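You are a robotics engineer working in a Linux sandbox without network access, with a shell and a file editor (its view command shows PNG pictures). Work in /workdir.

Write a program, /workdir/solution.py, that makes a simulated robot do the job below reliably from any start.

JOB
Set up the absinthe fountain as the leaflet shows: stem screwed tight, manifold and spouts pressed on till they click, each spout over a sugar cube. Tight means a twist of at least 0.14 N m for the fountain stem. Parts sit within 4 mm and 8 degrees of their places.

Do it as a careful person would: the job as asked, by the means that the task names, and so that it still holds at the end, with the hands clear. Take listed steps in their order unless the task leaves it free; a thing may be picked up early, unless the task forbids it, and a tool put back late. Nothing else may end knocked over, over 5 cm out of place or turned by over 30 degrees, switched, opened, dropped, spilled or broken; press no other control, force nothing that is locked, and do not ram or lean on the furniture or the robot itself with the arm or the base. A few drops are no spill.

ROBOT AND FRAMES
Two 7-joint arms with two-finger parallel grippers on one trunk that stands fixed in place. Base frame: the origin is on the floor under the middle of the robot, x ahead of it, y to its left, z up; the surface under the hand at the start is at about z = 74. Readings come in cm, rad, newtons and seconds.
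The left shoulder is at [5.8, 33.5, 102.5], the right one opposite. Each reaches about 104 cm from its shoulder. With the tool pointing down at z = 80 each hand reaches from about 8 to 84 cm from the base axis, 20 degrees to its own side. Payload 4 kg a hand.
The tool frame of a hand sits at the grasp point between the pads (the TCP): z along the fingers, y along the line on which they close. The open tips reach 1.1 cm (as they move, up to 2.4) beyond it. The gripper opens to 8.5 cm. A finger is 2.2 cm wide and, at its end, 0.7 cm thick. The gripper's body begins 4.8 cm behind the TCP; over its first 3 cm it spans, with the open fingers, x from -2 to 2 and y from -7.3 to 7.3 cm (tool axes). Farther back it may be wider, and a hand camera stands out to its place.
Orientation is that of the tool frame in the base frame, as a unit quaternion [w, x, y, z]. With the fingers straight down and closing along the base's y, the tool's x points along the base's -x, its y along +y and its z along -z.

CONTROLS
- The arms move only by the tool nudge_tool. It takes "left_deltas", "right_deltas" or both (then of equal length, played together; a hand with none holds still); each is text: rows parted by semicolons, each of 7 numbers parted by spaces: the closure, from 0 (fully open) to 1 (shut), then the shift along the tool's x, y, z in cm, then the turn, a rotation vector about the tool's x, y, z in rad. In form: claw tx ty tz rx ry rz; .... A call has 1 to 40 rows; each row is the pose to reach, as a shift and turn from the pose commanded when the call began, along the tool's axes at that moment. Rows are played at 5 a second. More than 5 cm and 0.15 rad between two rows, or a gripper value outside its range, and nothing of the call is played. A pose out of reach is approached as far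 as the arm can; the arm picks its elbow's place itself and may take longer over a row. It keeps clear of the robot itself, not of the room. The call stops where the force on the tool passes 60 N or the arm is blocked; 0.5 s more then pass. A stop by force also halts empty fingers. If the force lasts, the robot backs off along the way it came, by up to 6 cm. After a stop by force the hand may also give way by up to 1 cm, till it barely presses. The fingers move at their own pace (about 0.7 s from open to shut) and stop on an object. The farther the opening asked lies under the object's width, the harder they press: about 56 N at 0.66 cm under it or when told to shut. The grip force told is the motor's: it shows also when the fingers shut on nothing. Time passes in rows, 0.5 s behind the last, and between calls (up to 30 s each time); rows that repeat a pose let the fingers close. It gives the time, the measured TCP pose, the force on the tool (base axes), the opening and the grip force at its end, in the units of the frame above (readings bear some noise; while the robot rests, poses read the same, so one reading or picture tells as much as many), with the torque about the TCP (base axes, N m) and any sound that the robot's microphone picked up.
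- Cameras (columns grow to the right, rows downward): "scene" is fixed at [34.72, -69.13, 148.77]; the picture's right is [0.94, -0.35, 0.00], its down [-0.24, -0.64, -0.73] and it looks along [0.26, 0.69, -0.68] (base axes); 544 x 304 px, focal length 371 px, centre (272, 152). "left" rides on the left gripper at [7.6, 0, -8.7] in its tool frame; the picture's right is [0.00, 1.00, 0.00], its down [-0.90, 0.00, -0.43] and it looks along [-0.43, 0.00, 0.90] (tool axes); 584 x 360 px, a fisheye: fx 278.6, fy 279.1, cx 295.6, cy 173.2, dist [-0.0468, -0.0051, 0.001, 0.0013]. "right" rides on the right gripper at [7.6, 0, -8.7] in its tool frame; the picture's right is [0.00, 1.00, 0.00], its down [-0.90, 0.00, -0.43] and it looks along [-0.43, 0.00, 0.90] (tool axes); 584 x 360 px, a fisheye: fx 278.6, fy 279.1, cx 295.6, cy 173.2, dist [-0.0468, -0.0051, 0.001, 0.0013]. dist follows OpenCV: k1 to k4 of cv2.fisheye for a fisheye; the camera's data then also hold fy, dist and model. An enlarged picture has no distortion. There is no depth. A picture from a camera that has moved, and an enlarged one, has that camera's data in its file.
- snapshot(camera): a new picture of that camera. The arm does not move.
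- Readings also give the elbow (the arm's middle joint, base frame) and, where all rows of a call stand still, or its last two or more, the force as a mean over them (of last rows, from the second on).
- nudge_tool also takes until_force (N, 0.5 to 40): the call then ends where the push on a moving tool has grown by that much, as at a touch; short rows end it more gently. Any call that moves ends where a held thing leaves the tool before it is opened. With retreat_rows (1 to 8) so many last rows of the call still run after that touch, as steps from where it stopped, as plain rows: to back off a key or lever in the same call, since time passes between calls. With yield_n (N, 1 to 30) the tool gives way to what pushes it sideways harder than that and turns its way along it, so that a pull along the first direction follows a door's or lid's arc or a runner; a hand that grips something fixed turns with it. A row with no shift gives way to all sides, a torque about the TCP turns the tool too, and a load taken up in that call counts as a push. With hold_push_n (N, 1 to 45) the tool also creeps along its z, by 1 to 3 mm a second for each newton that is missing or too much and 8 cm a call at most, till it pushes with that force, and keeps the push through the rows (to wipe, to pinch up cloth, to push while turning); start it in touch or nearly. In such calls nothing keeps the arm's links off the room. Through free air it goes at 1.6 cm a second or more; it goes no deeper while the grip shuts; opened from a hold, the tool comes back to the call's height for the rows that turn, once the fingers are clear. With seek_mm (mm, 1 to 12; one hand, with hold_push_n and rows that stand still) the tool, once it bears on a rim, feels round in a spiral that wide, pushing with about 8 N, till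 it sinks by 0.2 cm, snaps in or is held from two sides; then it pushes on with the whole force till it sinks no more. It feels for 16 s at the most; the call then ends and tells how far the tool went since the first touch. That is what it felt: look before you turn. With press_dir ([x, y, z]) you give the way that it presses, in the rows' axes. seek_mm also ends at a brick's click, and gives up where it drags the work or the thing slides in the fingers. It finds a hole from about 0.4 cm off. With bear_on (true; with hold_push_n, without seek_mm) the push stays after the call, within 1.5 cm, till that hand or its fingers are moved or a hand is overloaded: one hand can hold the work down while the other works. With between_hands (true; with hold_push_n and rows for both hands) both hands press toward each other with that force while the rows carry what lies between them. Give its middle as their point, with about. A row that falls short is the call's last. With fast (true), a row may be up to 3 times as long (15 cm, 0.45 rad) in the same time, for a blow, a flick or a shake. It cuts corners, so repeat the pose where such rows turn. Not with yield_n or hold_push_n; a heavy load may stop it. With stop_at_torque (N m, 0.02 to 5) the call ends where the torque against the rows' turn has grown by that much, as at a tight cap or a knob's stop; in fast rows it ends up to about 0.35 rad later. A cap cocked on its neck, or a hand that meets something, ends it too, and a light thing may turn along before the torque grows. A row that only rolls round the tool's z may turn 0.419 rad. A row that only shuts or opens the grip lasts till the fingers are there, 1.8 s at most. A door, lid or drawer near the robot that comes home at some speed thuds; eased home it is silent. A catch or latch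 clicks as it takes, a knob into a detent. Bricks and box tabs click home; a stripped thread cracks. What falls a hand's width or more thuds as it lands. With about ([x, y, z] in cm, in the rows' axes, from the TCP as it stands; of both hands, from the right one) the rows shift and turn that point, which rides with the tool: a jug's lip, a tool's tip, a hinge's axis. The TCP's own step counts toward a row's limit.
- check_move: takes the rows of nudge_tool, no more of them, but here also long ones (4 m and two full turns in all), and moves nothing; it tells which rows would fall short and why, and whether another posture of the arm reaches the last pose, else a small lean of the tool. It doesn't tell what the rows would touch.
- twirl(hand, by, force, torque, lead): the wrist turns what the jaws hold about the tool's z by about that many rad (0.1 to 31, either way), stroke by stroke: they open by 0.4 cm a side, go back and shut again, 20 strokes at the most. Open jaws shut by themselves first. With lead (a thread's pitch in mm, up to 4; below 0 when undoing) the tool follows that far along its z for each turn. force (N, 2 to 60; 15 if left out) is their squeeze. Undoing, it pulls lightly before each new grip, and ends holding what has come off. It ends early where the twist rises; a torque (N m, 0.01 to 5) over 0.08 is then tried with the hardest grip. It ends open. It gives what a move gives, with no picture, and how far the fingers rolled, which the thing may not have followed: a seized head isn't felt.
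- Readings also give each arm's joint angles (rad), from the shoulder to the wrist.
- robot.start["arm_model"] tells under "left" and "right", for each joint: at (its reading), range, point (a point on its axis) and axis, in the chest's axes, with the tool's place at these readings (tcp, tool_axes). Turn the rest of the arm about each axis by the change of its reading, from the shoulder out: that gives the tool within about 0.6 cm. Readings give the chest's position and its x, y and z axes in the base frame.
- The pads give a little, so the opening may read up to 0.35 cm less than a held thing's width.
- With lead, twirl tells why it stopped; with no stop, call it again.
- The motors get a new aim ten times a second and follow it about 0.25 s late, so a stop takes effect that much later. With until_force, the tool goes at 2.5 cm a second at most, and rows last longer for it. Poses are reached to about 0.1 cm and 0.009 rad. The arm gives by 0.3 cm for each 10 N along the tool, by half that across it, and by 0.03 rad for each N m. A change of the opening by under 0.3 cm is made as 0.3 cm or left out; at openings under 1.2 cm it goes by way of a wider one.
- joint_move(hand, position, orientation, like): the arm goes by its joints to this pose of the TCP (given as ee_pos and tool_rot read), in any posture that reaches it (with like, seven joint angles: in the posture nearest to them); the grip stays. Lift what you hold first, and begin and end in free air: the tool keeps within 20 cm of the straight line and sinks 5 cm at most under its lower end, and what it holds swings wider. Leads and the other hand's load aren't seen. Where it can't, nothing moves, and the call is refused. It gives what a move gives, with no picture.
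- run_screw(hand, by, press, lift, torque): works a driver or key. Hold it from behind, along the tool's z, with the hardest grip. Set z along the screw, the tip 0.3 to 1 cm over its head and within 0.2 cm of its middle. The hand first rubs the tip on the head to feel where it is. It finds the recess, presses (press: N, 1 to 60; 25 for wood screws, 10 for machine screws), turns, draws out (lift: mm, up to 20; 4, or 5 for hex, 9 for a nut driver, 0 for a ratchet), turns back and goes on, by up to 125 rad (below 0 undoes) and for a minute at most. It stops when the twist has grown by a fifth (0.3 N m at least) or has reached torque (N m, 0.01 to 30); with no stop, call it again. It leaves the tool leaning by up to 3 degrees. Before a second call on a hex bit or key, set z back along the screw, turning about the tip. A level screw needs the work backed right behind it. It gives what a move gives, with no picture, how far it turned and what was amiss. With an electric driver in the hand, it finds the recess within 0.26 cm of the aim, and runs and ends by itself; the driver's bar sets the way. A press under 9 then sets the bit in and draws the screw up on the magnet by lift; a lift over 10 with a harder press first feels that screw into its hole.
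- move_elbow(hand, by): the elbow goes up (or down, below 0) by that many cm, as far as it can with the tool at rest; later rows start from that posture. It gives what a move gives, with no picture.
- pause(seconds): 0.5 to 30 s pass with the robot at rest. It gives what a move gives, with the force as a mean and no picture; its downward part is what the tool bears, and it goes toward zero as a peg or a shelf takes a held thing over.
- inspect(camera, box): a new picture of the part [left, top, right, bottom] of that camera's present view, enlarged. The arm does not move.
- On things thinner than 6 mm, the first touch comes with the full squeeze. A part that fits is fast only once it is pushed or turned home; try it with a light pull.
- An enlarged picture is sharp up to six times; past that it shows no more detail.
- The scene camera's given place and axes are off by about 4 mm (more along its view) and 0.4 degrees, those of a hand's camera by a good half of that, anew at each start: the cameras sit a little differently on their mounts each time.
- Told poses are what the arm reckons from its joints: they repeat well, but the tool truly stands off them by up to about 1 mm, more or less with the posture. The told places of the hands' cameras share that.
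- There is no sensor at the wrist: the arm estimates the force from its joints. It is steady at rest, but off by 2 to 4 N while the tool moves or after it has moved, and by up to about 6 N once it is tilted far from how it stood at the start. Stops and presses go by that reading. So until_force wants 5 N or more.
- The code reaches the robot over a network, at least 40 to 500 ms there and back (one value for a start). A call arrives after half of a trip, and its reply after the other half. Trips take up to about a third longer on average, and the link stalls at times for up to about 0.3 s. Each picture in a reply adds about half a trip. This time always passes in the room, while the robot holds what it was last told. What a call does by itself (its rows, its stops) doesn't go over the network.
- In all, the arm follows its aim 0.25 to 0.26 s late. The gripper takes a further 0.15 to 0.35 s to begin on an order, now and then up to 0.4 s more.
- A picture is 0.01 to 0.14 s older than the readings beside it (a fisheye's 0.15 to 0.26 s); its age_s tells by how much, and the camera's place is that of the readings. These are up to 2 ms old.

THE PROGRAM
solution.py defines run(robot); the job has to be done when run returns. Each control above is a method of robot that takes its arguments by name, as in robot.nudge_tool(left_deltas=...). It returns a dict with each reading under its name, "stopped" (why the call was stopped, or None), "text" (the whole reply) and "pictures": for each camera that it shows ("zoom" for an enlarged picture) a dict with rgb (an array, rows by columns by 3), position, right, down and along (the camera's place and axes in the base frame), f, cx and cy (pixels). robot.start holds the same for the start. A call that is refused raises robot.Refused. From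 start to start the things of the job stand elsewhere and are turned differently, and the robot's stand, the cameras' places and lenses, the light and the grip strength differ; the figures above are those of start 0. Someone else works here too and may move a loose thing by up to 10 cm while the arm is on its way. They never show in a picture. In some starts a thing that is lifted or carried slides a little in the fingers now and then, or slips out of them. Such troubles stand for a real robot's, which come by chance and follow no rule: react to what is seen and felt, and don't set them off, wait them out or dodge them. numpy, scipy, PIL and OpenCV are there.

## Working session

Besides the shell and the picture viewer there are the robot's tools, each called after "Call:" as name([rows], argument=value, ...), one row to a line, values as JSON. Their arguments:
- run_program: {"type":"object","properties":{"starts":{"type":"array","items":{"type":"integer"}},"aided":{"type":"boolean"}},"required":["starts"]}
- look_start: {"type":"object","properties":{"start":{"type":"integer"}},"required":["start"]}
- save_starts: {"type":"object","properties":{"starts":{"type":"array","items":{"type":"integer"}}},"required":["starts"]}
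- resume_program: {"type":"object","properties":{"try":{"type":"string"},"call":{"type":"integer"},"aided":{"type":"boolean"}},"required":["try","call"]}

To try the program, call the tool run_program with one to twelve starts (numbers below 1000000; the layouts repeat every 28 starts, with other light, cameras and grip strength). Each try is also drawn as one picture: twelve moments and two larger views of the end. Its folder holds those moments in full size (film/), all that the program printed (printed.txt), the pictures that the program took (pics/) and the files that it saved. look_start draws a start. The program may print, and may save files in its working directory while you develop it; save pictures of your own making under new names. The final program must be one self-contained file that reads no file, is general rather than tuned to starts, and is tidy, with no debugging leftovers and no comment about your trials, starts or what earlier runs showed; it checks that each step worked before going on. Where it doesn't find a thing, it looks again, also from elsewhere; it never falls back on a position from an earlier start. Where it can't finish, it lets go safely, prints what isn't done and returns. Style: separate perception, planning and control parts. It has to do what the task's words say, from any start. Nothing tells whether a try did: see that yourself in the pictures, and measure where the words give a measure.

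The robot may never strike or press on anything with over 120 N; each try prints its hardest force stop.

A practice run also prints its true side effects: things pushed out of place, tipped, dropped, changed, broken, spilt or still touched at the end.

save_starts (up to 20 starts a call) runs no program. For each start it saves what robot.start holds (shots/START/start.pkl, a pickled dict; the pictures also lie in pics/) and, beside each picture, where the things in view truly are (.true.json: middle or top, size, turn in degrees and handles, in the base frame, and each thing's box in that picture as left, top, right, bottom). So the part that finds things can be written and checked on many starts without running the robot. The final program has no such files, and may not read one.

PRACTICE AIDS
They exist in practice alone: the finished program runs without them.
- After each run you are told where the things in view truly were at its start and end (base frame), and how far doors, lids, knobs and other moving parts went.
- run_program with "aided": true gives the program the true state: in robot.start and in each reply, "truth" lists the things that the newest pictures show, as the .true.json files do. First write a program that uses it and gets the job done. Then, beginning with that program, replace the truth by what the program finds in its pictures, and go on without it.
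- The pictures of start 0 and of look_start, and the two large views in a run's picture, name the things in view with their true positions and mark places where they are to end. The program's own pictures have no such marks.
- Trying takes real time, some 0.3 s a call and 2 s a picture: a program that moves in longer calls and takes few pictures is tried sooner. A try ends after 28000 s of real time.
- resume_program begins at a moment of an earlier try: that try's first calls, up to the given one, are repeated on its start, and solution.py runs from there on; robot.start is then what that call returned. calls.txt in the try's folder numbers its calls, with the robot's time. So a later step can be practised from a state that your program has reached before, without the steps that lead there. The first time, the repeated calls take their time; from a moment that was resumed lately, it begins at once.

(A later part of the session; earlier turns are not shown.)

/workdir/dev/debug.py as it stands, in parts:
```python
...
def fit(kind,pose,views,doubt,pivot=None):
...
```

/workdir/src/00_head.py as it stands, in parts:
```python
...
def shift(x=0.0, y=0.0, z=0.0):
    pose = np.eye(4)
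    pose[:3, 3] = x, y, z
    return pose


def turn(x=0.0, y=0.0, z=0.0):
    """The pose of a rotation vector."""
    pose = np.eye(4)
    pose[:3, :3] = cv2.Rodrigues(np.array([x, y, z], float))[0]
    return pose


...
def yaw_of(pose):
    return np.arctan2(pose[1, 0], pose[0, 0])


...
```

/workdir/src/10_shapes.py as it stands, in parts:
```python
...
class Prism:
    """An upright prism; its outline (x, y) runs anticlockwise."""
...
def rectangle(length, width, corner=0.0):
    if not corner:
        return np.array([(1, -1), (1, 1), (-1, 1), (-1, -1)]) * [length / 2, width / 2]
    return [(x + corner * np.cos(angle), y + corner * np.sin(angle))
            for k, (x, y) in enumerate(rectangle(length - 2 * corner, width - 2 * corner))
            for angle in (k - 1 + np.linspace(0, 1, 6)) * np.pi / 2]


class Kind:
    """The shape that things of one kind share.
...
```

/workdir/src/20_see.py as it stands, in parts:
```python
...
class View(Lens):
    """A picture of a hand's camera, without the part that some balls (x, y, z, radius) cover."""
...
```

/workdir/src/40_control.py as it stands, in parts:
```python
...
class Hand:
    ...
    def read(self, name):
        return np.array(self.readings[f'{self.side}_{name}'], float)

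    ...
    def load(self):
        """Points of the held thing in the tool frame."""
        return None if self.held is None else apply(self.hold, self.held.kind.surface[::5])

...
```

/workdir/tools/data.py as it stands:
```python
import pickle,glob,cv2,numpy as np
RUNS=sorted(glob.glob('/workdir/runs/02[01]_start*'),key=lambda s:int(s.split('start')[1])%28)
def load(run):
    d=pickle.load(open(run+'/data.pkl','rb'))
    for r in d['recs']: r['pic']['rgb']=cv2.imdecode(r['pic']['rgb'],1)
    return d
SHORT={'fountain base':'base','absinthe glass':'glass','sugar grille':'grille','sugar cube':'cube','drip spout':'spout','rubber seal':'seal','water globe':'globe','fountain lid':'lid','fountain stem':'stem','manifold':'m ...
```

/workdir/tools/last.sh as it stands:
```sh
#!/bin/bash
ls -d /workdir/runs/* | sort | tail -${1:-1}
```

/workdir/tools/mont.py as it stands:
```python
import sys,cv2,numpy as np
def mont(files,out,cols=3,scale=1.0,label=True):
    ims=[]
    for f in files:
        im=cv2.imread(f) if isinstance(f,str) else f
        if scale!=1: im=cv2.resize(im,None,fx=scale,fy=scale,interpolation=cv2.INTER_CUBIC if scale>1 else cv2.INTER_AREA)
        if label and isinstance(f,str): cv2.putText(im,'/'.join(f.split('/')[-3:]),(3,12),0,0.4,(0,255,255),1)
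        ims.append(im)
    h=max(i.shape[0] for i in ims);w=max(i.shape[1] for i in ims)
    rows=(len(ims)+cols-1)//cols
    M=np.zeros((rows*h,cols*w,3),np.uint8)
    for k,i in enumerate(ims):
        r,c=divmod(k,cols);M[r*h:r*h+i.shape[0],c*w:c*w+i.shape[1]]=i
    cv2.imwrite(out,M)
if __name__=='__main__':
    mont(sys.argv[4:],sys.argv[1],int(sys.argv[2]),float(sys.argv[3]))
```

```bash
cd /workdir; cat > tools/lg.sh <<'E'
#!/bin/bash
# key lines of a run's log
grep -v -E "^#[0-9]+ [0-9.]+ [lr] (joint|nudge) +(until_force=9 )?p=[^F]*F=[^g]*g=[0-9.]+/[0-9.]+ *$" ${1:-$(/workdir/tools/last.sh)}/log.txt | sed 's/stopped in row/row/; s/(\(left\|right\) hand)//; s/until_force/uf/' | cut -c1-${2:-230}
E
chmod +x tools/lg.sh; tools/lg.sh | grep -v calibrate
```

```text
== found leaflet [('85.3 5.2 87.2', 0)]
== found base [('54.6 7.5 75.3', 0)]
== found block [('69.4 -11.3 75.0', 0)]
== found seal [('40.1 -8.6 75.5', 0)]
== found spout [('79.9 -25.2 74.8', 90), ('38.2 -36.4 74.8', 90)]
== found globe [('62.0 -43.3 79.4', 0)]
== found glass [('68.7 43.8 78.3', 0), ('37.3 19.0 78.3', 0)]
== found stem [('70.5 16.7 75.6', 92)]
== found manifold [('45.6 -23.0 76.5', 0)]
== found grille [('45.4 33.7 74.8', 0), ('55.6 36.3 74.8', 0)]
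== found lid [('56.2 -24.3 76.0', 0)]
== found cube [('70.3 -13.3 76.8', 0), ('70.9 -9.5 76.8', 0)]
== plan stem 70.5 16.7 75.6 L0.2 tilt 2 meet R0.0 tilt 0 final 54.6 7.5 75.8
#70    pick/sight stem s=0.55 (was 0.41) moved 0.04 -0.31 0.00 0.4deg c=70.56 16.44 75.58 tilt=92.4 yaw=88.0 | TRUE d=-0.04 0.04 -0.02 tilt=92 yaw=-92.0 z=[73.5, 77.7]
#73    pick/sight stem s=0.64 (was 0.58) moved 0.04 0.05 0.00 0.0deg c=70.60 16.49 75.58 tilt=92.4 yaw=88.0 | TRUE d=-0.00 0.09 -0.02 tilt=92 yaw=-92.0 z=[73.5, 77.7]
#75    pick/sight stem s=0.60 (was 0.51) moved -0.09 -0.01 0.00 0.1deg c=70.51 16.48 75.58 tilt=92.4 yaw=88.1 | TRUE d=0.01 0.08 -0.02 tilt=92 yaw=-138.0 z=[73.5, 77.7]
#81    hand_over/sight_held stem s=0.61 (was 0.43) moved -0.04 -0.14 -0.15 0.7deg c=48.00 -10.16 96.03 tilt=0.4 yaw=-78.3 | TRUE d=-0.10 -0.16 -0.17 tilt=0 yaw=104.0 z=[90.0, 102.4]
#85    hand_over/sight stem s=0.76 (was 0.44) moved 0.29 0.20 0.10 0.0deg c=48.33 -9.82 96.33 tilt=0.5 yaw=-78.2 | TRUE d=0.23 -0.02 -0.07 tilt=0 yaw=104.0 z=[90.2, 102.6]
#91    hand_over/sight_held stem s=0.72 (was 0.41) moved 0.02 -0.14 -0.08 0.4deg c=48.40 -9.98 96.13 tilt=0.3 yaw=-153.2 | TRUE d=0.20 -0.08 -0.17 tilt=0 yaw=104.0 z=[90.1, 102.5]
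#98    sight_support/sight base s=0.80 (was 0.34) moved 0.06 -0.50 0.00 0.1deg c=54.65 6.96 75.50 tilt=0.0 yaw=104.0 | TRUE d=0.25 -0.04 0.00 tilt=0 yaw=-76.0 z=[74.0, 77.0]
#100    insert/sight_held stem s=0.71 (was 0.57) moved -0.00 -0.08 0.02 0.1deg c=54.68 6.85 88.02 tilt=0.1 yaw=-136.0 | TRUE d=0.18 -0.05 -0.08 tilt=1 yaw=121.0 z=[81.9, 94.4]
#102 292.5 r nudge uf=6 p=54.65 7.14 88.26 F=-1.0 0.9 2.6 g=2.73/44.9 row 10 : UNTIL
#104    insert/sight_held stem s=0.68 (was 0.60) moved -0.01 0.03 0.03 0.4deg c=54.61 7.04 83.73 tilt=0.4 yaw=-136.0 | TRUE d=0.21 0.04 -0.07 tilt=0 yaw=121.0 z=[77.6, 90.0]
#106 300.2 r nudge uf=6 p=54.52 7.11 87.42 F=-0.3 -0.4 2.5 g=2.73/44.8 row 14 : UNTIL
#109 369.7 r twirl by=25 force=20 torque=0.25 lead=1.25 p=54.35 7.03 87.21 F=-1.3 0.2 0.6 g=4.13/0.1 fingers rolled: 15.708 | strokes: 6
#110 396.8 r twirl by=25 force=20 torque=0.25 lead=1.25 p=54.36 6.94 87.16 F=0.2 -0.3 0.6 g=4.1/0.2 fingers rolled: 2.496 | strokes: 3 | stopped: the twist at the wrist rose to the torque asked for
#112    check/sight stem s=0.73 (was 0.46) moved -0.12 -0.04 0.02 0.4deg c=54.53 6.92 82.02 tilt=0.4 yaw=104.0 | TRUE d=0.13 0.02 0.02 tilt=0 yaw=124.0 z=[75.8, 88.2]
== plan glass 37.3 19.0 78.3 L0.0 tilt 0 > L0.0 tilt 0 final 52.3 16.4 75.2
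#116    pick/sight glass s=0.71 (was 0.24) moved -0.33 -0.19 0.00 0.0deg c=36.99 18.80 78.40 tilt=0.0 yaw=150.0 | TRUE d=-0.01 0.10 0.00 tilt=0 yaw=-70.0 z=[74.0, 82.8]
#119    pick/sight glass s=0.61 (was 0.47) moved -0.01 -0.05 0.00 0.0deg c=36.98 18.75 78.40 tilt=0.0 yaw=150.0 | TRUE d=-0.02 0.05 0.00 tilt=0 yaw=-70.0 z=[74.0, 82.8]
#121    pick/sight glass s=0.60 (was 0.48) moved 0.03 0.05 0.00 0.0deg c=37.01 18.80 78.40 tilt=0.0 yaw=150.0 | TRUE d=-0.09 -0.00 0.00 tilt=0 yaw=-70.0 z=[74.0, 82.8]
#124    sight_support/sight base s=0.79 (was 0.49) moved -0.23 0.20 0.00 0.5deg c=54.42 7.15 75.50 tilt=0.0 yaw=104.5 | TRUE d=0.02 0.25 0.00 tilt=0 yaw=-76.0 z=[74.0, 77.0]
#126    insert/sight_held glass s=0.61 (was 0.39) moved 0.05 0.00 0.14 0.3deg c=52.02 16.55 85.67 tilt=0.2 yaw=164.7 | TRUE d=0.02 0.05 -0.03 tilt=0 yaw=-53.0 z=[81.3, 90.1]
#128 444.2 l nudge uf=6 p=51.97 16.57 84.05 F=0.7 0.7 3.8 g=5.58/19.2 
#131    check/sight glass s=0.70 (was 0.50) moved 0.06 0.04 -0.00 0.1deg c=52.05 16.59 79.60 tilt=0.1 yaw=104.5 | TRUE d=-0.05 0.09 -0.00 tilt=0 yaw=-53.0 z=[75.2, 84.0]
== plan glass 68.7 43.8 78.3 L0.0 tilt 0 > L0.0 tilt 0 final 56.9 -2.2 75.2
#134    pick/sight glass s=0.62 (was 0.27) moved 0.08 -0.23 0.00 0.0deg c=68.81 43.58 78.40 tilt=0.0 yaw=-165.0 | TRUE d=-0.09 0.08 0.00 tilt=0 yaw=-64.0 z=[74.0, 82.8]
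#137    pick/sight glass s=0.58 (was 0.54) moved -0.03 -0.02 0.00 0.0deg c=68.79 43.57 78.40 tilt=0.0 yaw=-165.0 | TRUE d=-0.11 0.07 0.00 tilt=0 yaw=-64.0 z=[74.0, 82.8]
#139    pick/sight glass s=0.53 (was 0.37) moved -0.01 0.07 0.00 0.0deg c=68.77 43.64 78.40 tilt=0.0 yaw=-165.0 | TRUE d=-0.13 0.04 0.00 tilt=0 yaw=-64.0 z=[74.0, 82.8]
#144    sight_support/sight base s=0.62 (was 0.31) moved 0.13 -0.19 0.00 1.2deg c=54.55 6.96 75.50 tilt=0.0 yaw=103.3 | TRUE d=0.15 0.06 0.00 tilt=0 yaw=-76.0 z=[74.0, 77.0]
#146    insert/sight_held glass s=0.61 (was 0.45) moved 0.04 -0.08 0.11 0.2deg c=56.80 -2.59 85.65 tilt=0.2 yaw=148.4 | TRUE d=-0.00 0.01 0.05 tilt=0 yaw=-110.0 z=[81.2, 90.0]
#148 480.6 l nudge uf=6 p=56.73 -2.49 84.10 F=-0.1 1.7 3.0 g=5.5/18.6 
#151    check/sight glass s=0.68 (was 0.60) moved -0.04 0.06 -0.05 0.3deg c=56.74 -2.42 79.55 tilt=0.3 yaw=103.3 | TRUE d=-0.06 0.08 -0.05 tilt=0 yaw=-110.0 z=[75.2, 84.0]
== plan grille 45.4 33.7 74.8 L0.0 tilt 0 > L0.6 tilt 0 final 52.3 16.4 83.3
#156    pick/sight grille s=0.73 (was 0.35) moved 0.06 -0.46 0.00 0.0deg c=45.43 33.23 74.85 tilt=0.0 yaw=180.0 | TRUE d=-0.07 0.03 0.05 tilt=0 yaw=100.0 z=[74.0, 75.7]
#159    pick/sight grille s=0.71 (was 0.66) moved -0.00 -0.02 0.00 0.0deg c=45.43 33.21 74.85 tilt=0.0 yaw=180.0 | TRUE d=-0.07 0.01 0.05 tilt=0 yaw=100.0 z=[74.0, 75.7]
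#161    pick/sight grille s=0.68 (was 0.54) moved -0.03 0.05 0.00 0.0deg c=45.40 33.25 74.85 tilt=0.0 yaw=180.0 | TRUE d=-0.10 0.05 -0.05 tilt=0 yaw=100.0 z=[74.0, 75.7]
#164    sight_support/sight glass s=0.62 (was 0.27) moved -0.26 0.17 0.00 0.0deg c=52.06 16.57 79.60 tilt=0.0 yaw=103.3 | TRUE d=-0.04 0.07 0.00 tilt=0 yaw=-53.0 z=[75.2, 84.0]
#166    insert/sight_held grille s=0.69 (was 0.50) moved -0.01 -0.04 -0.06 0.4deg c=52.05 16.53 90.09 tilt=0.5 yaw=163.2 | TRUE d=-0.05 0.03 -0.01 tilt=0 yaw=83.0 z=[89.2, 91.0]
#168 513.2 l nudge uf=6 p=52.14 16.55 85.99 F=2.7 0.6 1.0 g=5.62/38.0 
#171    check/sight grille s=0.70 (was 0.54) moved 0.02 0.00 -0.03 0.2deg c=52.08 16.57 84.12 tilt=0.2 yaw=103.3 | TRUE d=-0.02 0.07 0.02 tilt=0 yaw=83.0 z=[83.3, 85.0]
== plan grille 55.6 36.3 74.8 L0.0 tilt 0 > L0.6 tilt 0 final 56.8 -2.5 83.3
#174    pick/sight grille s=0.73 (was 0.35) moved -0.02 -0.41 0.00 0.0deg c=55.60 35.90 74.85 tilt=0.0 yaw=180.0 | TRUE d=-0.10 0.10 0.05 tilt=0 yaw=144.0 z=[74.0, 75.7]
#177    pick/sight grille s=0.73 (was 0.56) moved -0.01 -0.04 0.00 0.0deg c=55.59 35.85 74.85 tilt=0.0 yaw=180.0 | TRUE d=-0.11 0.05 0.05 tilt=0 yaw=144.0 z=[74.0, 75.7]
#179    pick/sight grille s=0.69 (was 0.53) moved 0.01 0.06 0.00 0.0deg c=55.60 35.91 74.85 tilt=0.0 yaw=180.0 | TRUE d=-0.10 0.01 -0.05 tilt=0 yaw=143.0 z=[74.0, 75.7]
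#184    sight_support/sight glass s=0.65 (was 0.60) moved -0.02 0.02 0.00 0.0deg c=56.76 -2.45 79.60 tilt=0.0 yaw=103.3 | TRUE d=-0.04 0.05 0.00 tilt=0 yaw=-110.0 z=[75.2, 84.0]
#186    insert/sight_held grille s=0.69 (was 0.58) moved 0.01 -0.00 0.05 0.0deg c=56.76 -2.44 90.17 tilt=0.1 yaw=148.5 | TRUE d=-0.04 0.06 -0.03 tilt=0 yaw=112.0 z=[89.3, 91.1]
#188 545.6 l nudge uf=6 p=56.78 -2.46 86.03 F=2.6 0.4 3.5 g=5.66/42.5 
#191    check/sight grille s=0.70 (was 0.43) moved 0.07 -0.02 -0.02 0.2deg c=56.83 -2.47 84.13 tilt=0.2 yaw=103.3 | TRUE d=0.03 0.03 0.03 tilt=0 yaw=112.0 z=[83.3, 85.0]
== plan cube 70.9 -9.5 76.8 R2.5 tilt 0 > R3.0 tilt 0 final 52.1 16.6 84.0
#195    pick/sight cube s=0.76 (was 0.25) moved 0.10 -0.21 0.00 2.5deg c=71.01 -9.67 76.80 tilt=0.0 yaw=-105.7 | TRUE d=0.21 0.03 0.00 tilt=0 yaw=-106.0 z=[76.0, 77.6]
#198    pick/sight cube s=0.38 (was 0.14) moved -0.03 -0.02 0.00 0.1deg c=70.98 -9.69 76.80 tilt=0.0 yaw=-105.9 | TRUE d=0.18 0.01 0.00 tilt=0 yaw=-106.0 z=[76.0, 77.6]
#200    pick/sight cube s=0.40 (was 0.12) moved 0.04 0.02 0.00 0.5deg c=71.02 -9.67 76.80 tilt=0.0 yaw=-105.4 | TRUE d=0.02 0.03 0.00 tilt=0 yaw=-105.0 z=[76.0, 77.6]
#205    sight_support/sight grille s=0.79 (was 0.46) moved 0.26 -0.09 0.00 0.0deg c=52.32 16.48 84.15 tilt=0.0 yaw=103.3 | TRUE d=0.22 -0.02 0.05 tilt=0 yaw=83.0 z=[83.3, 85.0]
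#207    insert/sight_held cube s=0.39 (was 0.11) moved -0.12 -0.05 -0.34 2.4deg c=52.18 16.37 90.47 tilt=2.3 yaw=-166.8 | TRUE d=-0.12 -0.13 -0.33 tilt=0 yaw=-167.0 z=[90.0, 91.6]
#209 593.6 r nudge uf=6 p=52.56 16.57 86.96 F=1.0 1.0 1.3 g=1.6/19.1 
#212    check/sight cube s=0.55 (was 0.23) moved 0.15 -0.05 -0.31 1.1deg c=52.47 16.43 84.54 tilt=1.0 yaw=102.8 | TRUE d=0.07 -0.07 -0.26 tilt=0 yaw=-167.0 z=[84.0, 85.6]
== plan cube 70.3 -13.3 76.8 R2.2 tilt 0 > R2.3 tilt 0 final 56.8 -2.5 84.0
#215    pick/sight cube s=0.67 (was 0.34) moved 0.08 -0.08 0.00 9.9deg c=70.41 -13.41 76.80 tilt=0.0 yaw=178.4 | TRUE d=0.21 -0.01 0.00 tilt=0 yaw=-92.0 z=[76.0, 77.6]
#218    pick/sight cube s=0.65 (was 0.46) moved -0.00 -0.03 0.00 0.2deg c=70.40 -13.44 76.80 tilt=0.0 yaw=178.2 | TRUE d=0.20 -0.04 0.00 tilt=0 yaw=-92.0 z=[76.0, 77.6]
#220    pick/sight cube s=0.65 (was 0.59) moved -0.00 -0.03 0.00 0.6deg c=70.40 -13.47 76.80 tilt=0.0 yaw=178.8 | TRUE d=0.20 0.03 0.00 tilt=0 yaw=-91.0 z=[76.0, 77.6]
#224    sight_support/sight grille s=0.79 (was 0.47) moved 0.29 -0.11 0.00 0.0deg c=57.05 -2.56 84.15 tilt=0.0 yaw=103.3 | TRUE d=0.25 -0.06 0.05 tilt=0 yaw=112.0 z=[83.3, 85.0]
#226    insert/sight_held cube s=0.67 (was 0.30) moved -0.24 -0.10 -0.27 2.4deg c=56.82 -2.70 90.56 tilt=2.5 yaw=-167.5 | TRUE d=-0.08 -0.10 -0.34 tilt=0 yaw=-77.0 z=[90.1, 91.7]
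#228 623.3 r nudge uf=6 p=57.40 -2.38 86.94 F=0.7 -0.1 0.4 g=1.6/19.6 
#231    check/sight cube s=0.70 (was 0.51) moved 0.15 0.03 -0.31 1.5deg c=57.20 -2.53 84.54 tilt=1.5 yaw=103.4 | TRUE d=0.00 -0.03 -0.26 tilt=0 yaw=-76.0 z=[84.0, 85.6]
== plan manifold 45.6 -23.0 76.5 R0.0 tilt 0 > R0.0 tilt 0 final 54.6 7.0 86.8
#234    pick/sight manifold s=0.74 (was 0.42) moved 0.14 -0.30 0.00 0.9deg c=45.79 -23.29 76.50 tilt=0.0 yaw=84.6 | TRUE d=0.29 0.01 0.00 tilt=0 yaw=-95.0 z=[74.0, 79.0]
#237    pick/sight manifold s=0.75 (was 0.72) moved 0.01 0.02 0.00 0.0deg c=45.80 -23.27 76.50 tilt=0.0 yaw=84.6 | TRUE d=0.30 0.03 0.00 tilt=0 yaw=-95.0 z=[74.0, 79.0]
#239    pick/sight manifold s=0.75 (was 0.57) moved 0.03 -0.10 0.00 0.0deg c=45.83 -23.37 76.50 tilt=0.0 yaw=84.6 | TRUE d=0.23 0.03 0.00 tilt=0 yaw=-96.0 z=[74.0, 79.0]
#242    sight_support/sight stem s=0.77 (was 0.66) moved 0.04 -0.01 0.00 0.0deg c=54.59 6.95 82.00 tilt=0.0 yaw=103.3 | TRUE d=0.19 0.05 0.00 tilt=0 yaw=124.0 z=[75.8, 88.2]
#244    insert/sight_held manifold s=0.77 (was 0.55) moved -0.08 -0.09 -0.04 0.5deg c=54.48 6.87 95.27 tilt=0.6 yaw=103.3 | TRUE d=0.18 -0.03 -0.03 tilt=0 yaw=-77.0 z=[92.8, 97.8]
#246 656.0 r nudge uf=6 p=54.58 7.18 92.26 F=-0.3 0.7 1.0 g=4.76/47.6 row 15 : UNTIL
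#249    check/sight manifold s=0.76 (was 0.73) moved 0.00 -0.00 0.03 0.6deg c=54.59 6.95 89.38 tilt=0.2 yaw=102.8 | TRUE d=0.19 -0.05 -0.12 tilt=0 yaw=-77.0 z=[87.0, 92.0]
#252    press_home/sight manifold s=0.72 (was 0.64) moved -0.01 -0.00 0.08 0.0deg c=54.58 6.95 89.43 tilt=0.0 yaw=103.3 | TRUE d=0.18 -0.05 -0.07 tilt=0 yaw=-77.0 z=[87.0, 92.0]
#254 670.4 r nudge uf=6 p=54.64 6.94 94.31 F=-0.6 1.2 3.3 g=3.78/0.2 row 11 : UNTIL
#269 696.4 r nudge  p=54.52 6.93 94.21 F=-1.2 -3.1 38.0 g=3.59/6.8 heard: snap
#270 698.1 r nudge  p=54.25 6.89 95.73 F=0.4 1.3 0.2 g=3.74/0.0 row 5 : the held thing left the tool; the commanded pose is now the measured one
#271    check/sight manifold s=0.73 (was 0.61) moved -0.01 0.04 0.05 0.4deg c=54.58 6.99 89.40 tilt=0.2 yaw=102.9 | TRUE d=0.18 -0.01 0.10 tilt=0 yaw=-78.0 z=[86.8, 91.8]
== plan spout 79.9 -25.2 74.8 R1.9 tilt 15 meet L2.4 tilt 10 final 53.8 10.3 89.5
#276    pick/sight spout s=0.57 (was 0.33) moved -0.02 -0.30 0.00 0.2deg c=79.89 -25.55 74.75 tilt=90.0 yaw=-63.1 | TRUE d=0.29 -0.05 0.05 tilt=90 yaw=-63.0 z=[73.9, 75.5]
#279    pick/sight spout s=0.52 (was 0.50) moved 0.03 0.02 0.00 0.2deg c=79.93 -25.52 74.75 tilt=90.0 yaw=-63.3 | TRUE d=0.33 -0.02 0.05 tilt=90 yaw=-63.0 z=[73.9, 75.5]
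#281    pick/sight spout s=0.57 (was 0.35) moved 0.18 0.09 0.00 0.1deg c=80.11 -25.44 74.75 tilt=90.0 yaw=-63.4 | TRUE d=0.31 -0.04 0.05 tilt=89 yaw=-62.0 z=[73.9, 75.6]
#289    hand_over/sight_held spout s=0.48 (was 0.40) moved 0.17 0.20 0.07 1.2deg c=45.36 1.58 90.52 tilt=0.4 yaw=154.8 | TRUE d=0.26 0.18 -0.08 tilt=0 yaw=156.0 z=[88.7, 92.6]
#293    hand_over/sight spout s=0.46 (was 0.33) moved -0.38 0.02 -0.27 0.0deg c=44.78 1.35 90.19 tilt=0.2 yaw=153.6 | TRUE d=-0.12 0.15 -0.31 tilt=1 yaw=155.0 z=[88.6, 92.5]
#299    hand_over/sight_held spout s=0.63 (was 0.44) moved -0.28 0.39 -0.28 4.6deg c=44.51 1.75 89.90 tilt=2.8 yaw=149.9 | TRUE d=-0.39 0.55 -0.60 tilt=1 yaw=155.0 z=[88.6, 92.5]
#303    sight_support/sight manifold s=0.76 (was 0.42) moved -0.19 0.04 0.00 0.6deg c=54.40 6.99 89.35 tilt=0.0 yaw=102.7 | TRUE d=-0.00 -0.01 0.05 tilt=0 yaw=-78.0 z=[86.8, 91.8]
#305    insert/sight_held spout s=0.63 (was 0.54) moved -0.10 0.03 -0.11 1.5deg c=52.85 13.35 95.91 tilt=0.8 yaw=103.6 | TRUE d=0.05 0.75 -0.79 tilt=3 yaw=108.0 z=[94.5, 98.8]
#307 782.0 l nudge uf=6 p=53.72 10.05 94.26 F=2.1 0.9 0.7 g=1.4/45.1 row 8 : UNTIL
#309    insert/sight_held spout s=0.53 (was 0.45) moved -0.05 -0.03 0.44 7.1deg c=52.95 13.34 92.51 tilt=7.4 yaw=102.8 | TRUE d=0.05 0.74 -0.49 tilt=1 yaw=107.0 z=[91.0, 95.0]
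#311 787.5 l nudge uf=6 p=53.67 10.40 94.15 F=2.4 2.5 0.8 g=1.4/45.8 row 7 : UNTIL
#313    insert/sight_held spout s=0.56 (was 0.46) moved -0.03 -0.05 -0.20 2.7deg c=52.93 13.23 91.88 tilt=2.8 yaw=103.3 | TRUE d=0.03 0.63 -1.12 tilt=1 yaw=107.0 z=[91.0, 95.1]
#315 792.9 l nudge uf=6 p=53.86 10.20 94.33 F=1.3 0.4 0.4 g=1.4/45.4 row 7 : UNTIL
#317    insert/sight_held spout s=0.56 (was 0.54) moved 0.01 -0.03 -0.00 1.0deg c=53.10 13.28 91.99 tilt=0.9 yaw=102.7 | TRUE d=-0.00 0.68 -1.11 tilt=4 yaw=107.0 z=[90.9, 95.3]
#319 798.3 l nudge uf=6 p=53.75 10.37 94.26 F=1.8 1.0 0.3 g=1.4/45.7 row 8 : UNTIL
#321    insert/sight_held spout s=0.59 (was 0.52) moved 0.02 0.05 -0.06 1.0deg c=53.12 13.45 91.98 tilt=0.9 yaw=102.6 | TRUE d=0.02 0.65 -1.12 tilt=4 yaw=107.0 z=[90.9, 95.3]
#323 803.6 l nudge uf=6 p=53.74 10.26 94.29 F=1.8 1.4 -0.2 g=1.4/45.9 row 7 : UNTIL
#325    insert/sight_held spout s=0.59 (was 0.50) moved -0.00 -0.05 -0.01 0.3deg c=52.86 13.43 91.95 tilt=0.6 yaw=102.8 | TRUE d=0.06 0.73 -1.15 tilt=4 yaw=107.0 z=[90.9, 95.3]
#327 808.8 l nudge uf=6 p=53.59 10.19 94.27 F=1.1 1.5 0.1 g=1.4/45.8 row 7 : UNTIL
#329    insert/sight_held spout s=0.55 (was 0.49) moved -0.00 0.05 -0.04 0.8deg c=52.78 13.37 92.01 tilt=0.4 yaw=102.8 | TRUE d=-0.02 0.67 -1.19 tilt=4 yaw=107.0 z=[90.9, 95.4]
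#331 814.2 l nudge uf=6 p=53.66 10.09 94.30 F=1.6 0.8 -0.6 g=1.4/45.7 row 7 : UNTIL
#333    insert/sight_held spout s=0.58 (was 0.52) moved -0.01 -0.04 0.06 0.7deg c=52.86 13.20 92.11 tilt=0.7 yaw=102.1 | TRUE d=0.06 0.70 -1.09 tilt=5 yaw=107.0 z=[90.9, 95.5]
#335 819.2 l nudge uf=6 p=53.83 10.12 94.41 F=0.9 1.6 -0.9 g=1.4/46.3 row 5 : UNTIL
#337    insert/sight_held spout s=0.57 (was 0.54) moved -0.00 0.01 0.01 1.0deg c=53.02 13.24 92.12 tilt=1.2 yaw=102.7 | TRUE d=0.02 0.74 -1.18 tilt=5 yaw=107.0 z=[91.0, 95.5]
#339 824.6 l nudge uf=6 p=54.03 10.19 94.32 F=1.3 0.1 0.7 g=1.4/46.0 row 8 : UNTIL
#341    insert/sight_held spout s=0.56 (was 0.46) moved 0.05 0.01 0.13 1.0deg c=53.25 13.26 92.13 tilt=0.6 yaw=102.4 | TRUE d=0.05 0.66 -1.07 tilt=5 yaw=107.0 z=[90.9, 95.5]
#343 830.1 l nudge uf=6 p=53.99 10.32 94.28 F=1.2 -0.2 1.0 g=1.4/45.9 row 7 : UNTIL
#345    insert/sight_held spout s=0.58 (was 0.39) moved -0.02 -0.08 -0.09 0.7deg c=53.11 13.46 91.95 tilt=1.0 yaw=103.0 | TRUE d=0.01 0.66 -1.15 tilt=3 yaw=108.0 z=[90.9, 95.3]
#347 837.1 l nudge uf=6 p=53.82 10.59 93.26 F=1.3 0.5 -0.2 g=1.4/46.1 row 15 : UNTIL
#348 838.7 l nudge uf=6 p=53.82 10.59 93.26 F=1.6 0.5 0.0 g=1.4/45.5 row 4 : UNTIL
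#360    check/sight spout s=0.30 (was 0.24) moved -0.23 -0.16 -0.08 0.8deg c=52.74 13.20 89.92 tilt=0.6 yaw=103.1 | TRUE d=0.24 -0.10 1.92 tilt=61 yaw=95.0 z=[83.7, 92.3]
real 1094 calls 361
```

```bash
cd /workdir; cat > tools/v.sh <<'E'
#!/bin/bash
# v.sh RUN scale cols n1 n2 ...
R=$(ls -d /workdir/runs/$1*|tail -1); S=$2; C=$3; shift 3; python3 - "$R" $S $C "$@" <<'P'
import sys;sys.path[:0]=['/workdir/tools']
from mont import *
mont([f'{sys.argv[1]}/v{int(n):04d}.jpg' for n in sys.argv[4:]],'/workdir/tmp/m.png',int(sys.argv[3]),float(sys.argv[2]),False)
P
E
chmod +x tools/v.sh; tools/v.sh 023 0.7 4 91 100 126 166 198 207 226 231 289 293 299 305; grep -E "^#(25[4-9]|26[0-9]|29[0-9]|34[7-9]|35[0-9]) [0-9]" runs/023_start1/log.txt | cut -c1-120
```

```text
#254 670.4 r nudge until_force=6 p=54.64 6.94 94.31 F=-0.6 1.2 3.3 g=3.78/0.2 stopped in row 11 (right hand): UNTIL
#255 672.1 r nudge  p=54.62 6.96 94.31 F=0.1 1.0 5.2 g=3.78/0.1 
#256 673.8 r nudge  p=54.60 6.98 94.30 F=-0.4 0.6 7.9 g=3.78/0.1 
#257 675.5 r nudge  p=54.60 6.99 94.30 F=-0.8 -0.2 10.7 g=3.78/0.5 
#258 677.2 r nudge  p=54.61 6.99 94.29 F=-1.4 -0.7 13.0 g=3.78/1.2 
#259 678.9 r nudge  p=54.60 6.98 94.29 F=-1.2 0.3 15.6 g=3.78/1.6 
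#260 680.6 r nudge  p=54.57 7.00 94.28 F=-0.5 0.2 17.8 g=3.82/1.5 
#261 682.3 r nudge  p=54.57 7.00 94.27 F=-0.7 -0.3 20.3 g=3.82/2.8 
#262 684.6 r nudge  p=54.57 7.01 94.30 F=-0.6 -1.6 23.0 g=3.59/6.2 
#263 686.2 r nudge  p=54.58 7.01 94.30 F=-0.9 -2.2 25.1 g=3.59/6.4 
#264 687.9 r nudge  p=54.57 7.00 94.30 F=-0.7 -1.3 27.2 g=3.59/6.6 
#265 689.6 r nudge  p=54.58 6.99 94.30 F=-1.2 -1.8 29.7 g=3.59/6.4 
#266 691.4 r nudge  p=54.56 7.00 94.29 F=-0.7 -2.4 32.1 g=3.59/5.9 
#267 693.0 r nudge  p=54.57 6.98 94.29 F=-1.2 -1.8 34.5 g=3.59/5.9 
#268 694.7 r nudge  p=54.55 6.98 94.28 F=-1.2 -2.5 36.6 g=3.59/7.1 
#269 696.4 r nudge  p=54.52 6.93 94.21 F=-1.2 -3.1 38.0 g=3.59/6.8 heard: snap
#290 734.2 r nudge  p=44.05 -0.68 91.32 F=0.8 -0.1 1.1 g=2.5/41.4 
#291 736.1 l nudge  p=33.00 46.00 106.03 F=2.3 0.7 -0.7 g=2.77/0.1 
#292 745.5 l joint  p=49.13 -0.55 100.54 F=2.0 0.5 -0.8 g=2.77/0.0 
#294 747.7 l nudge  p=48.19 -0.31 97.22 F=2.4 0.2 -0.2 g=2.77/0.0 
#295 750.6 l nudge until_force=9 p=47.51 0.01 92.46 F=3.0 0.2 0.1 g=2.77/0.0 
#296 752.3 l nudge  p=47.50 0.02 92.46 F=2.5 0.4 0.3 g=1.4/46.1 
#297 753.8 r nudge  p=44.06 -0.68 91.33 F=0.2 -0.2 1.1 g=4.56/0.0 
#298 755.6 r nudge  p=42.35 -8.47 91.39 F=0.6 -1.5 -0.3 g=4.56/0.2 
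#347 837.1 l nudge until_force=6 p=53.82 10.59 93.26 F=1.3 0.5 -0.2 g=1.4/46.1 stopped in row 15 (left hand): UNTIL
#348 838.7 l nudge until_force=6 p=53.82 10.59 93.26 F=1.6 0.5 0.0 g=1.4/45.5 stopped in row 4 (left hand): UNTIL
#349 840.5 l nudge  p=53.83 10.59 93.26 F=0.8 0.9 2.8 g=1.4/45.7 
#350 842.1 l nudge  p=53.83 10.60 93.25 F=-0.1 1.5 6.1 g=1.4/45.7 
#351 843.8 l nudge  p=53.84 10.60 93.25 F=-1.0 1.9 9.3 g=1.4/45.5 
#352 845.5 l nudge  p=53.82 10.61 93.25 F=-0.2 2.2 12.0 g=1.4/45.4 
#353 847.3 l nudge  p=53.83 10.62 93.25 F=-1.1 1.5 15.1 g=1.4/45.9 
#354 849.0 l nudge  p=53.83 10.61 93.25 F=-1.5 2.9 18.4 g=1.4/45.7 
#355 850.6 l nudge  p=53.82 10.63 93.24 F=-0.8 1.3 20.2 g=1.4/45.9 
#356 852.3 l nudge  p=53.82 10.63 93.24 F=-1.1 1.4 21.8 g=1.4/46.0 
#357 854.0 l nudge  p=53.80 10.63 93.24 F=-0.4 1.7 23.7 g=1.4/45.2 
#358 856.4 l nudge  p=53.78 10.64 93.25 F=0.9 -0.4 -0.1 g=2.81/0.0 
#359 858.3 l nudge  p=53.84 10.34 99.70 F=1.3 -1.3 -0.1 g=2.81/0.1 
```

View /workdir/tmp/m.png

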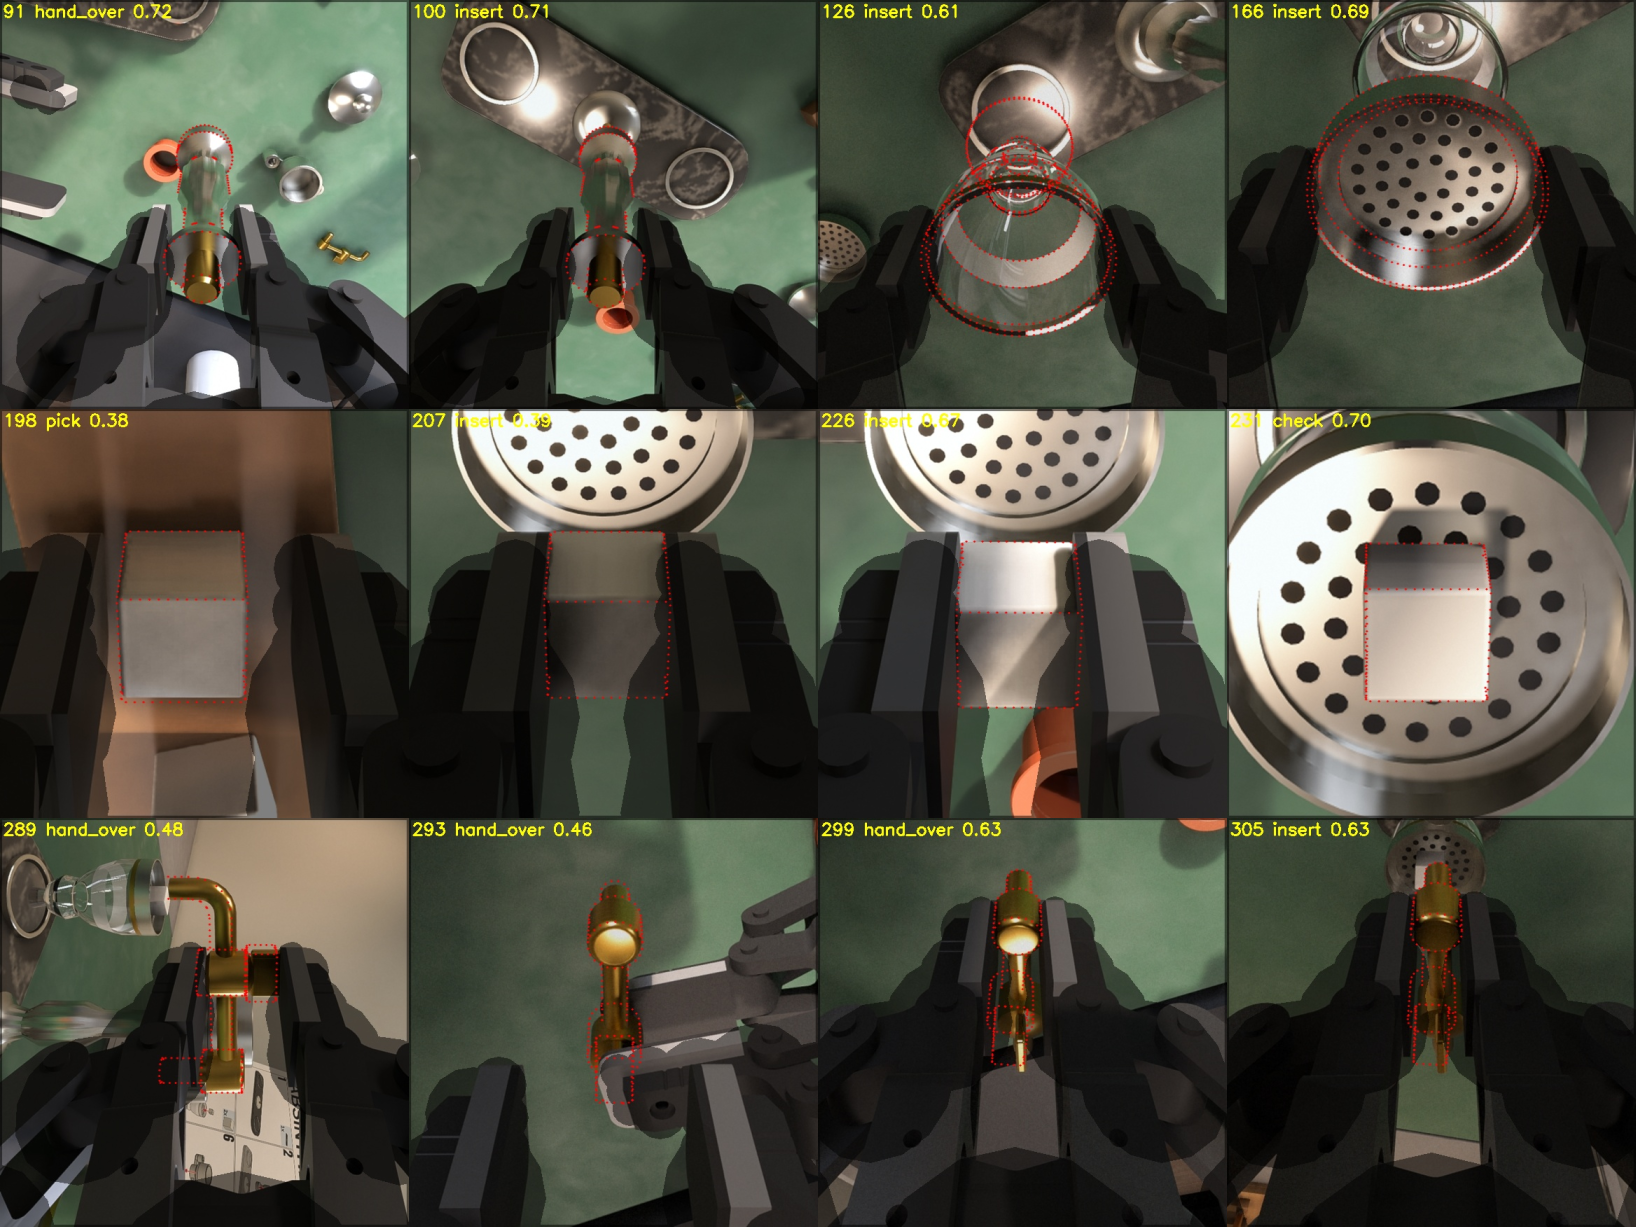

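```bash
cd /workdir
cat >> tools/lib.py <<'E'
def recs(run):
    R=pickle.load(open(glob.glob(f'/workdir/runs/{run}*')[-1]+'/rec.pkl','rb'))
    for r in R:
        v=View.__new__(View);v.__dict__.update(r['view']);v.rgb=cv2.imdecode(v.rgb,1);v.valid=cv2.imdecode(v.valid,0)>0;r['v']=v
    return R
E
cat > tmp/z.py <<'E'
exec(open('tools/lib.py').read())
R={r['n']:r for r in recs('023')};ims=[]
for n in(281,293,299,360,215,231):
    im=R[n]['v'].rgb[:,:,::-1];ims.append((255*(im/255.)**0.6).astype(np.uint8))
mont(ims,'tmp/m.png',3,0.9)
for sz in(1.6,1.56,1.52):
  for h in(1.6,1.55,1.5):
    K=Kind('cube',[Prism(rectangle(sz,sz),0,h,'white')],period=1.57);o=[]
    for n in(195,198,200,212,215,218,220,231):
        r=R[n];P=r['P'].copy() if n not in(212,231) else shift(*r['P'][:2,3],84.0)@turn(z=yaw_of(r['P']))
        P,s=fit(K,P,[r['v']],[.1,.1,0,0,0,.02]);o.append(s)
    print(sz,h,np.array(o),np.mean(o).round(3))
E
python3 tmp/z.py
```

```text
1.6 1.6 [0.76 0.38 0.4  0.52 0.68 0.65 0.65 0.62] 0.583
1.6 1.55 [0.77 0.37 0.31 0.56 0.68 0.67 0.66 0.71] 0.592
1.6 1.5 [0.79 0.4  0.34 0.58 0.75 0.76 0.7  0.74] 0.632
1.56 1.6 [0.69 0.39 0.32 0.52 0.68 0.68 0.66 0.65] 0.573
1.56 1.55 [0.7  0.39 0.33 0.53 0.68 0.7  0.69 0.66] 0.586
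1.56 1.5 [0.7  0.35 0.28 0.49 0.62 0.61 0.62 0.64] 0.538
1.52 1.6 [0.63 0.44 0.46 0.41 0.61 0.56 0.67 0.56] 0.543
1.52 1.55 [0.63 0.37 0.34 0.45 0.6  0.58 0.64 0.59] 0.525
1.52 1.5 [0.64 0.34 0.32 0.44 0.54 0.43 0.65 0.59] 0.493
```

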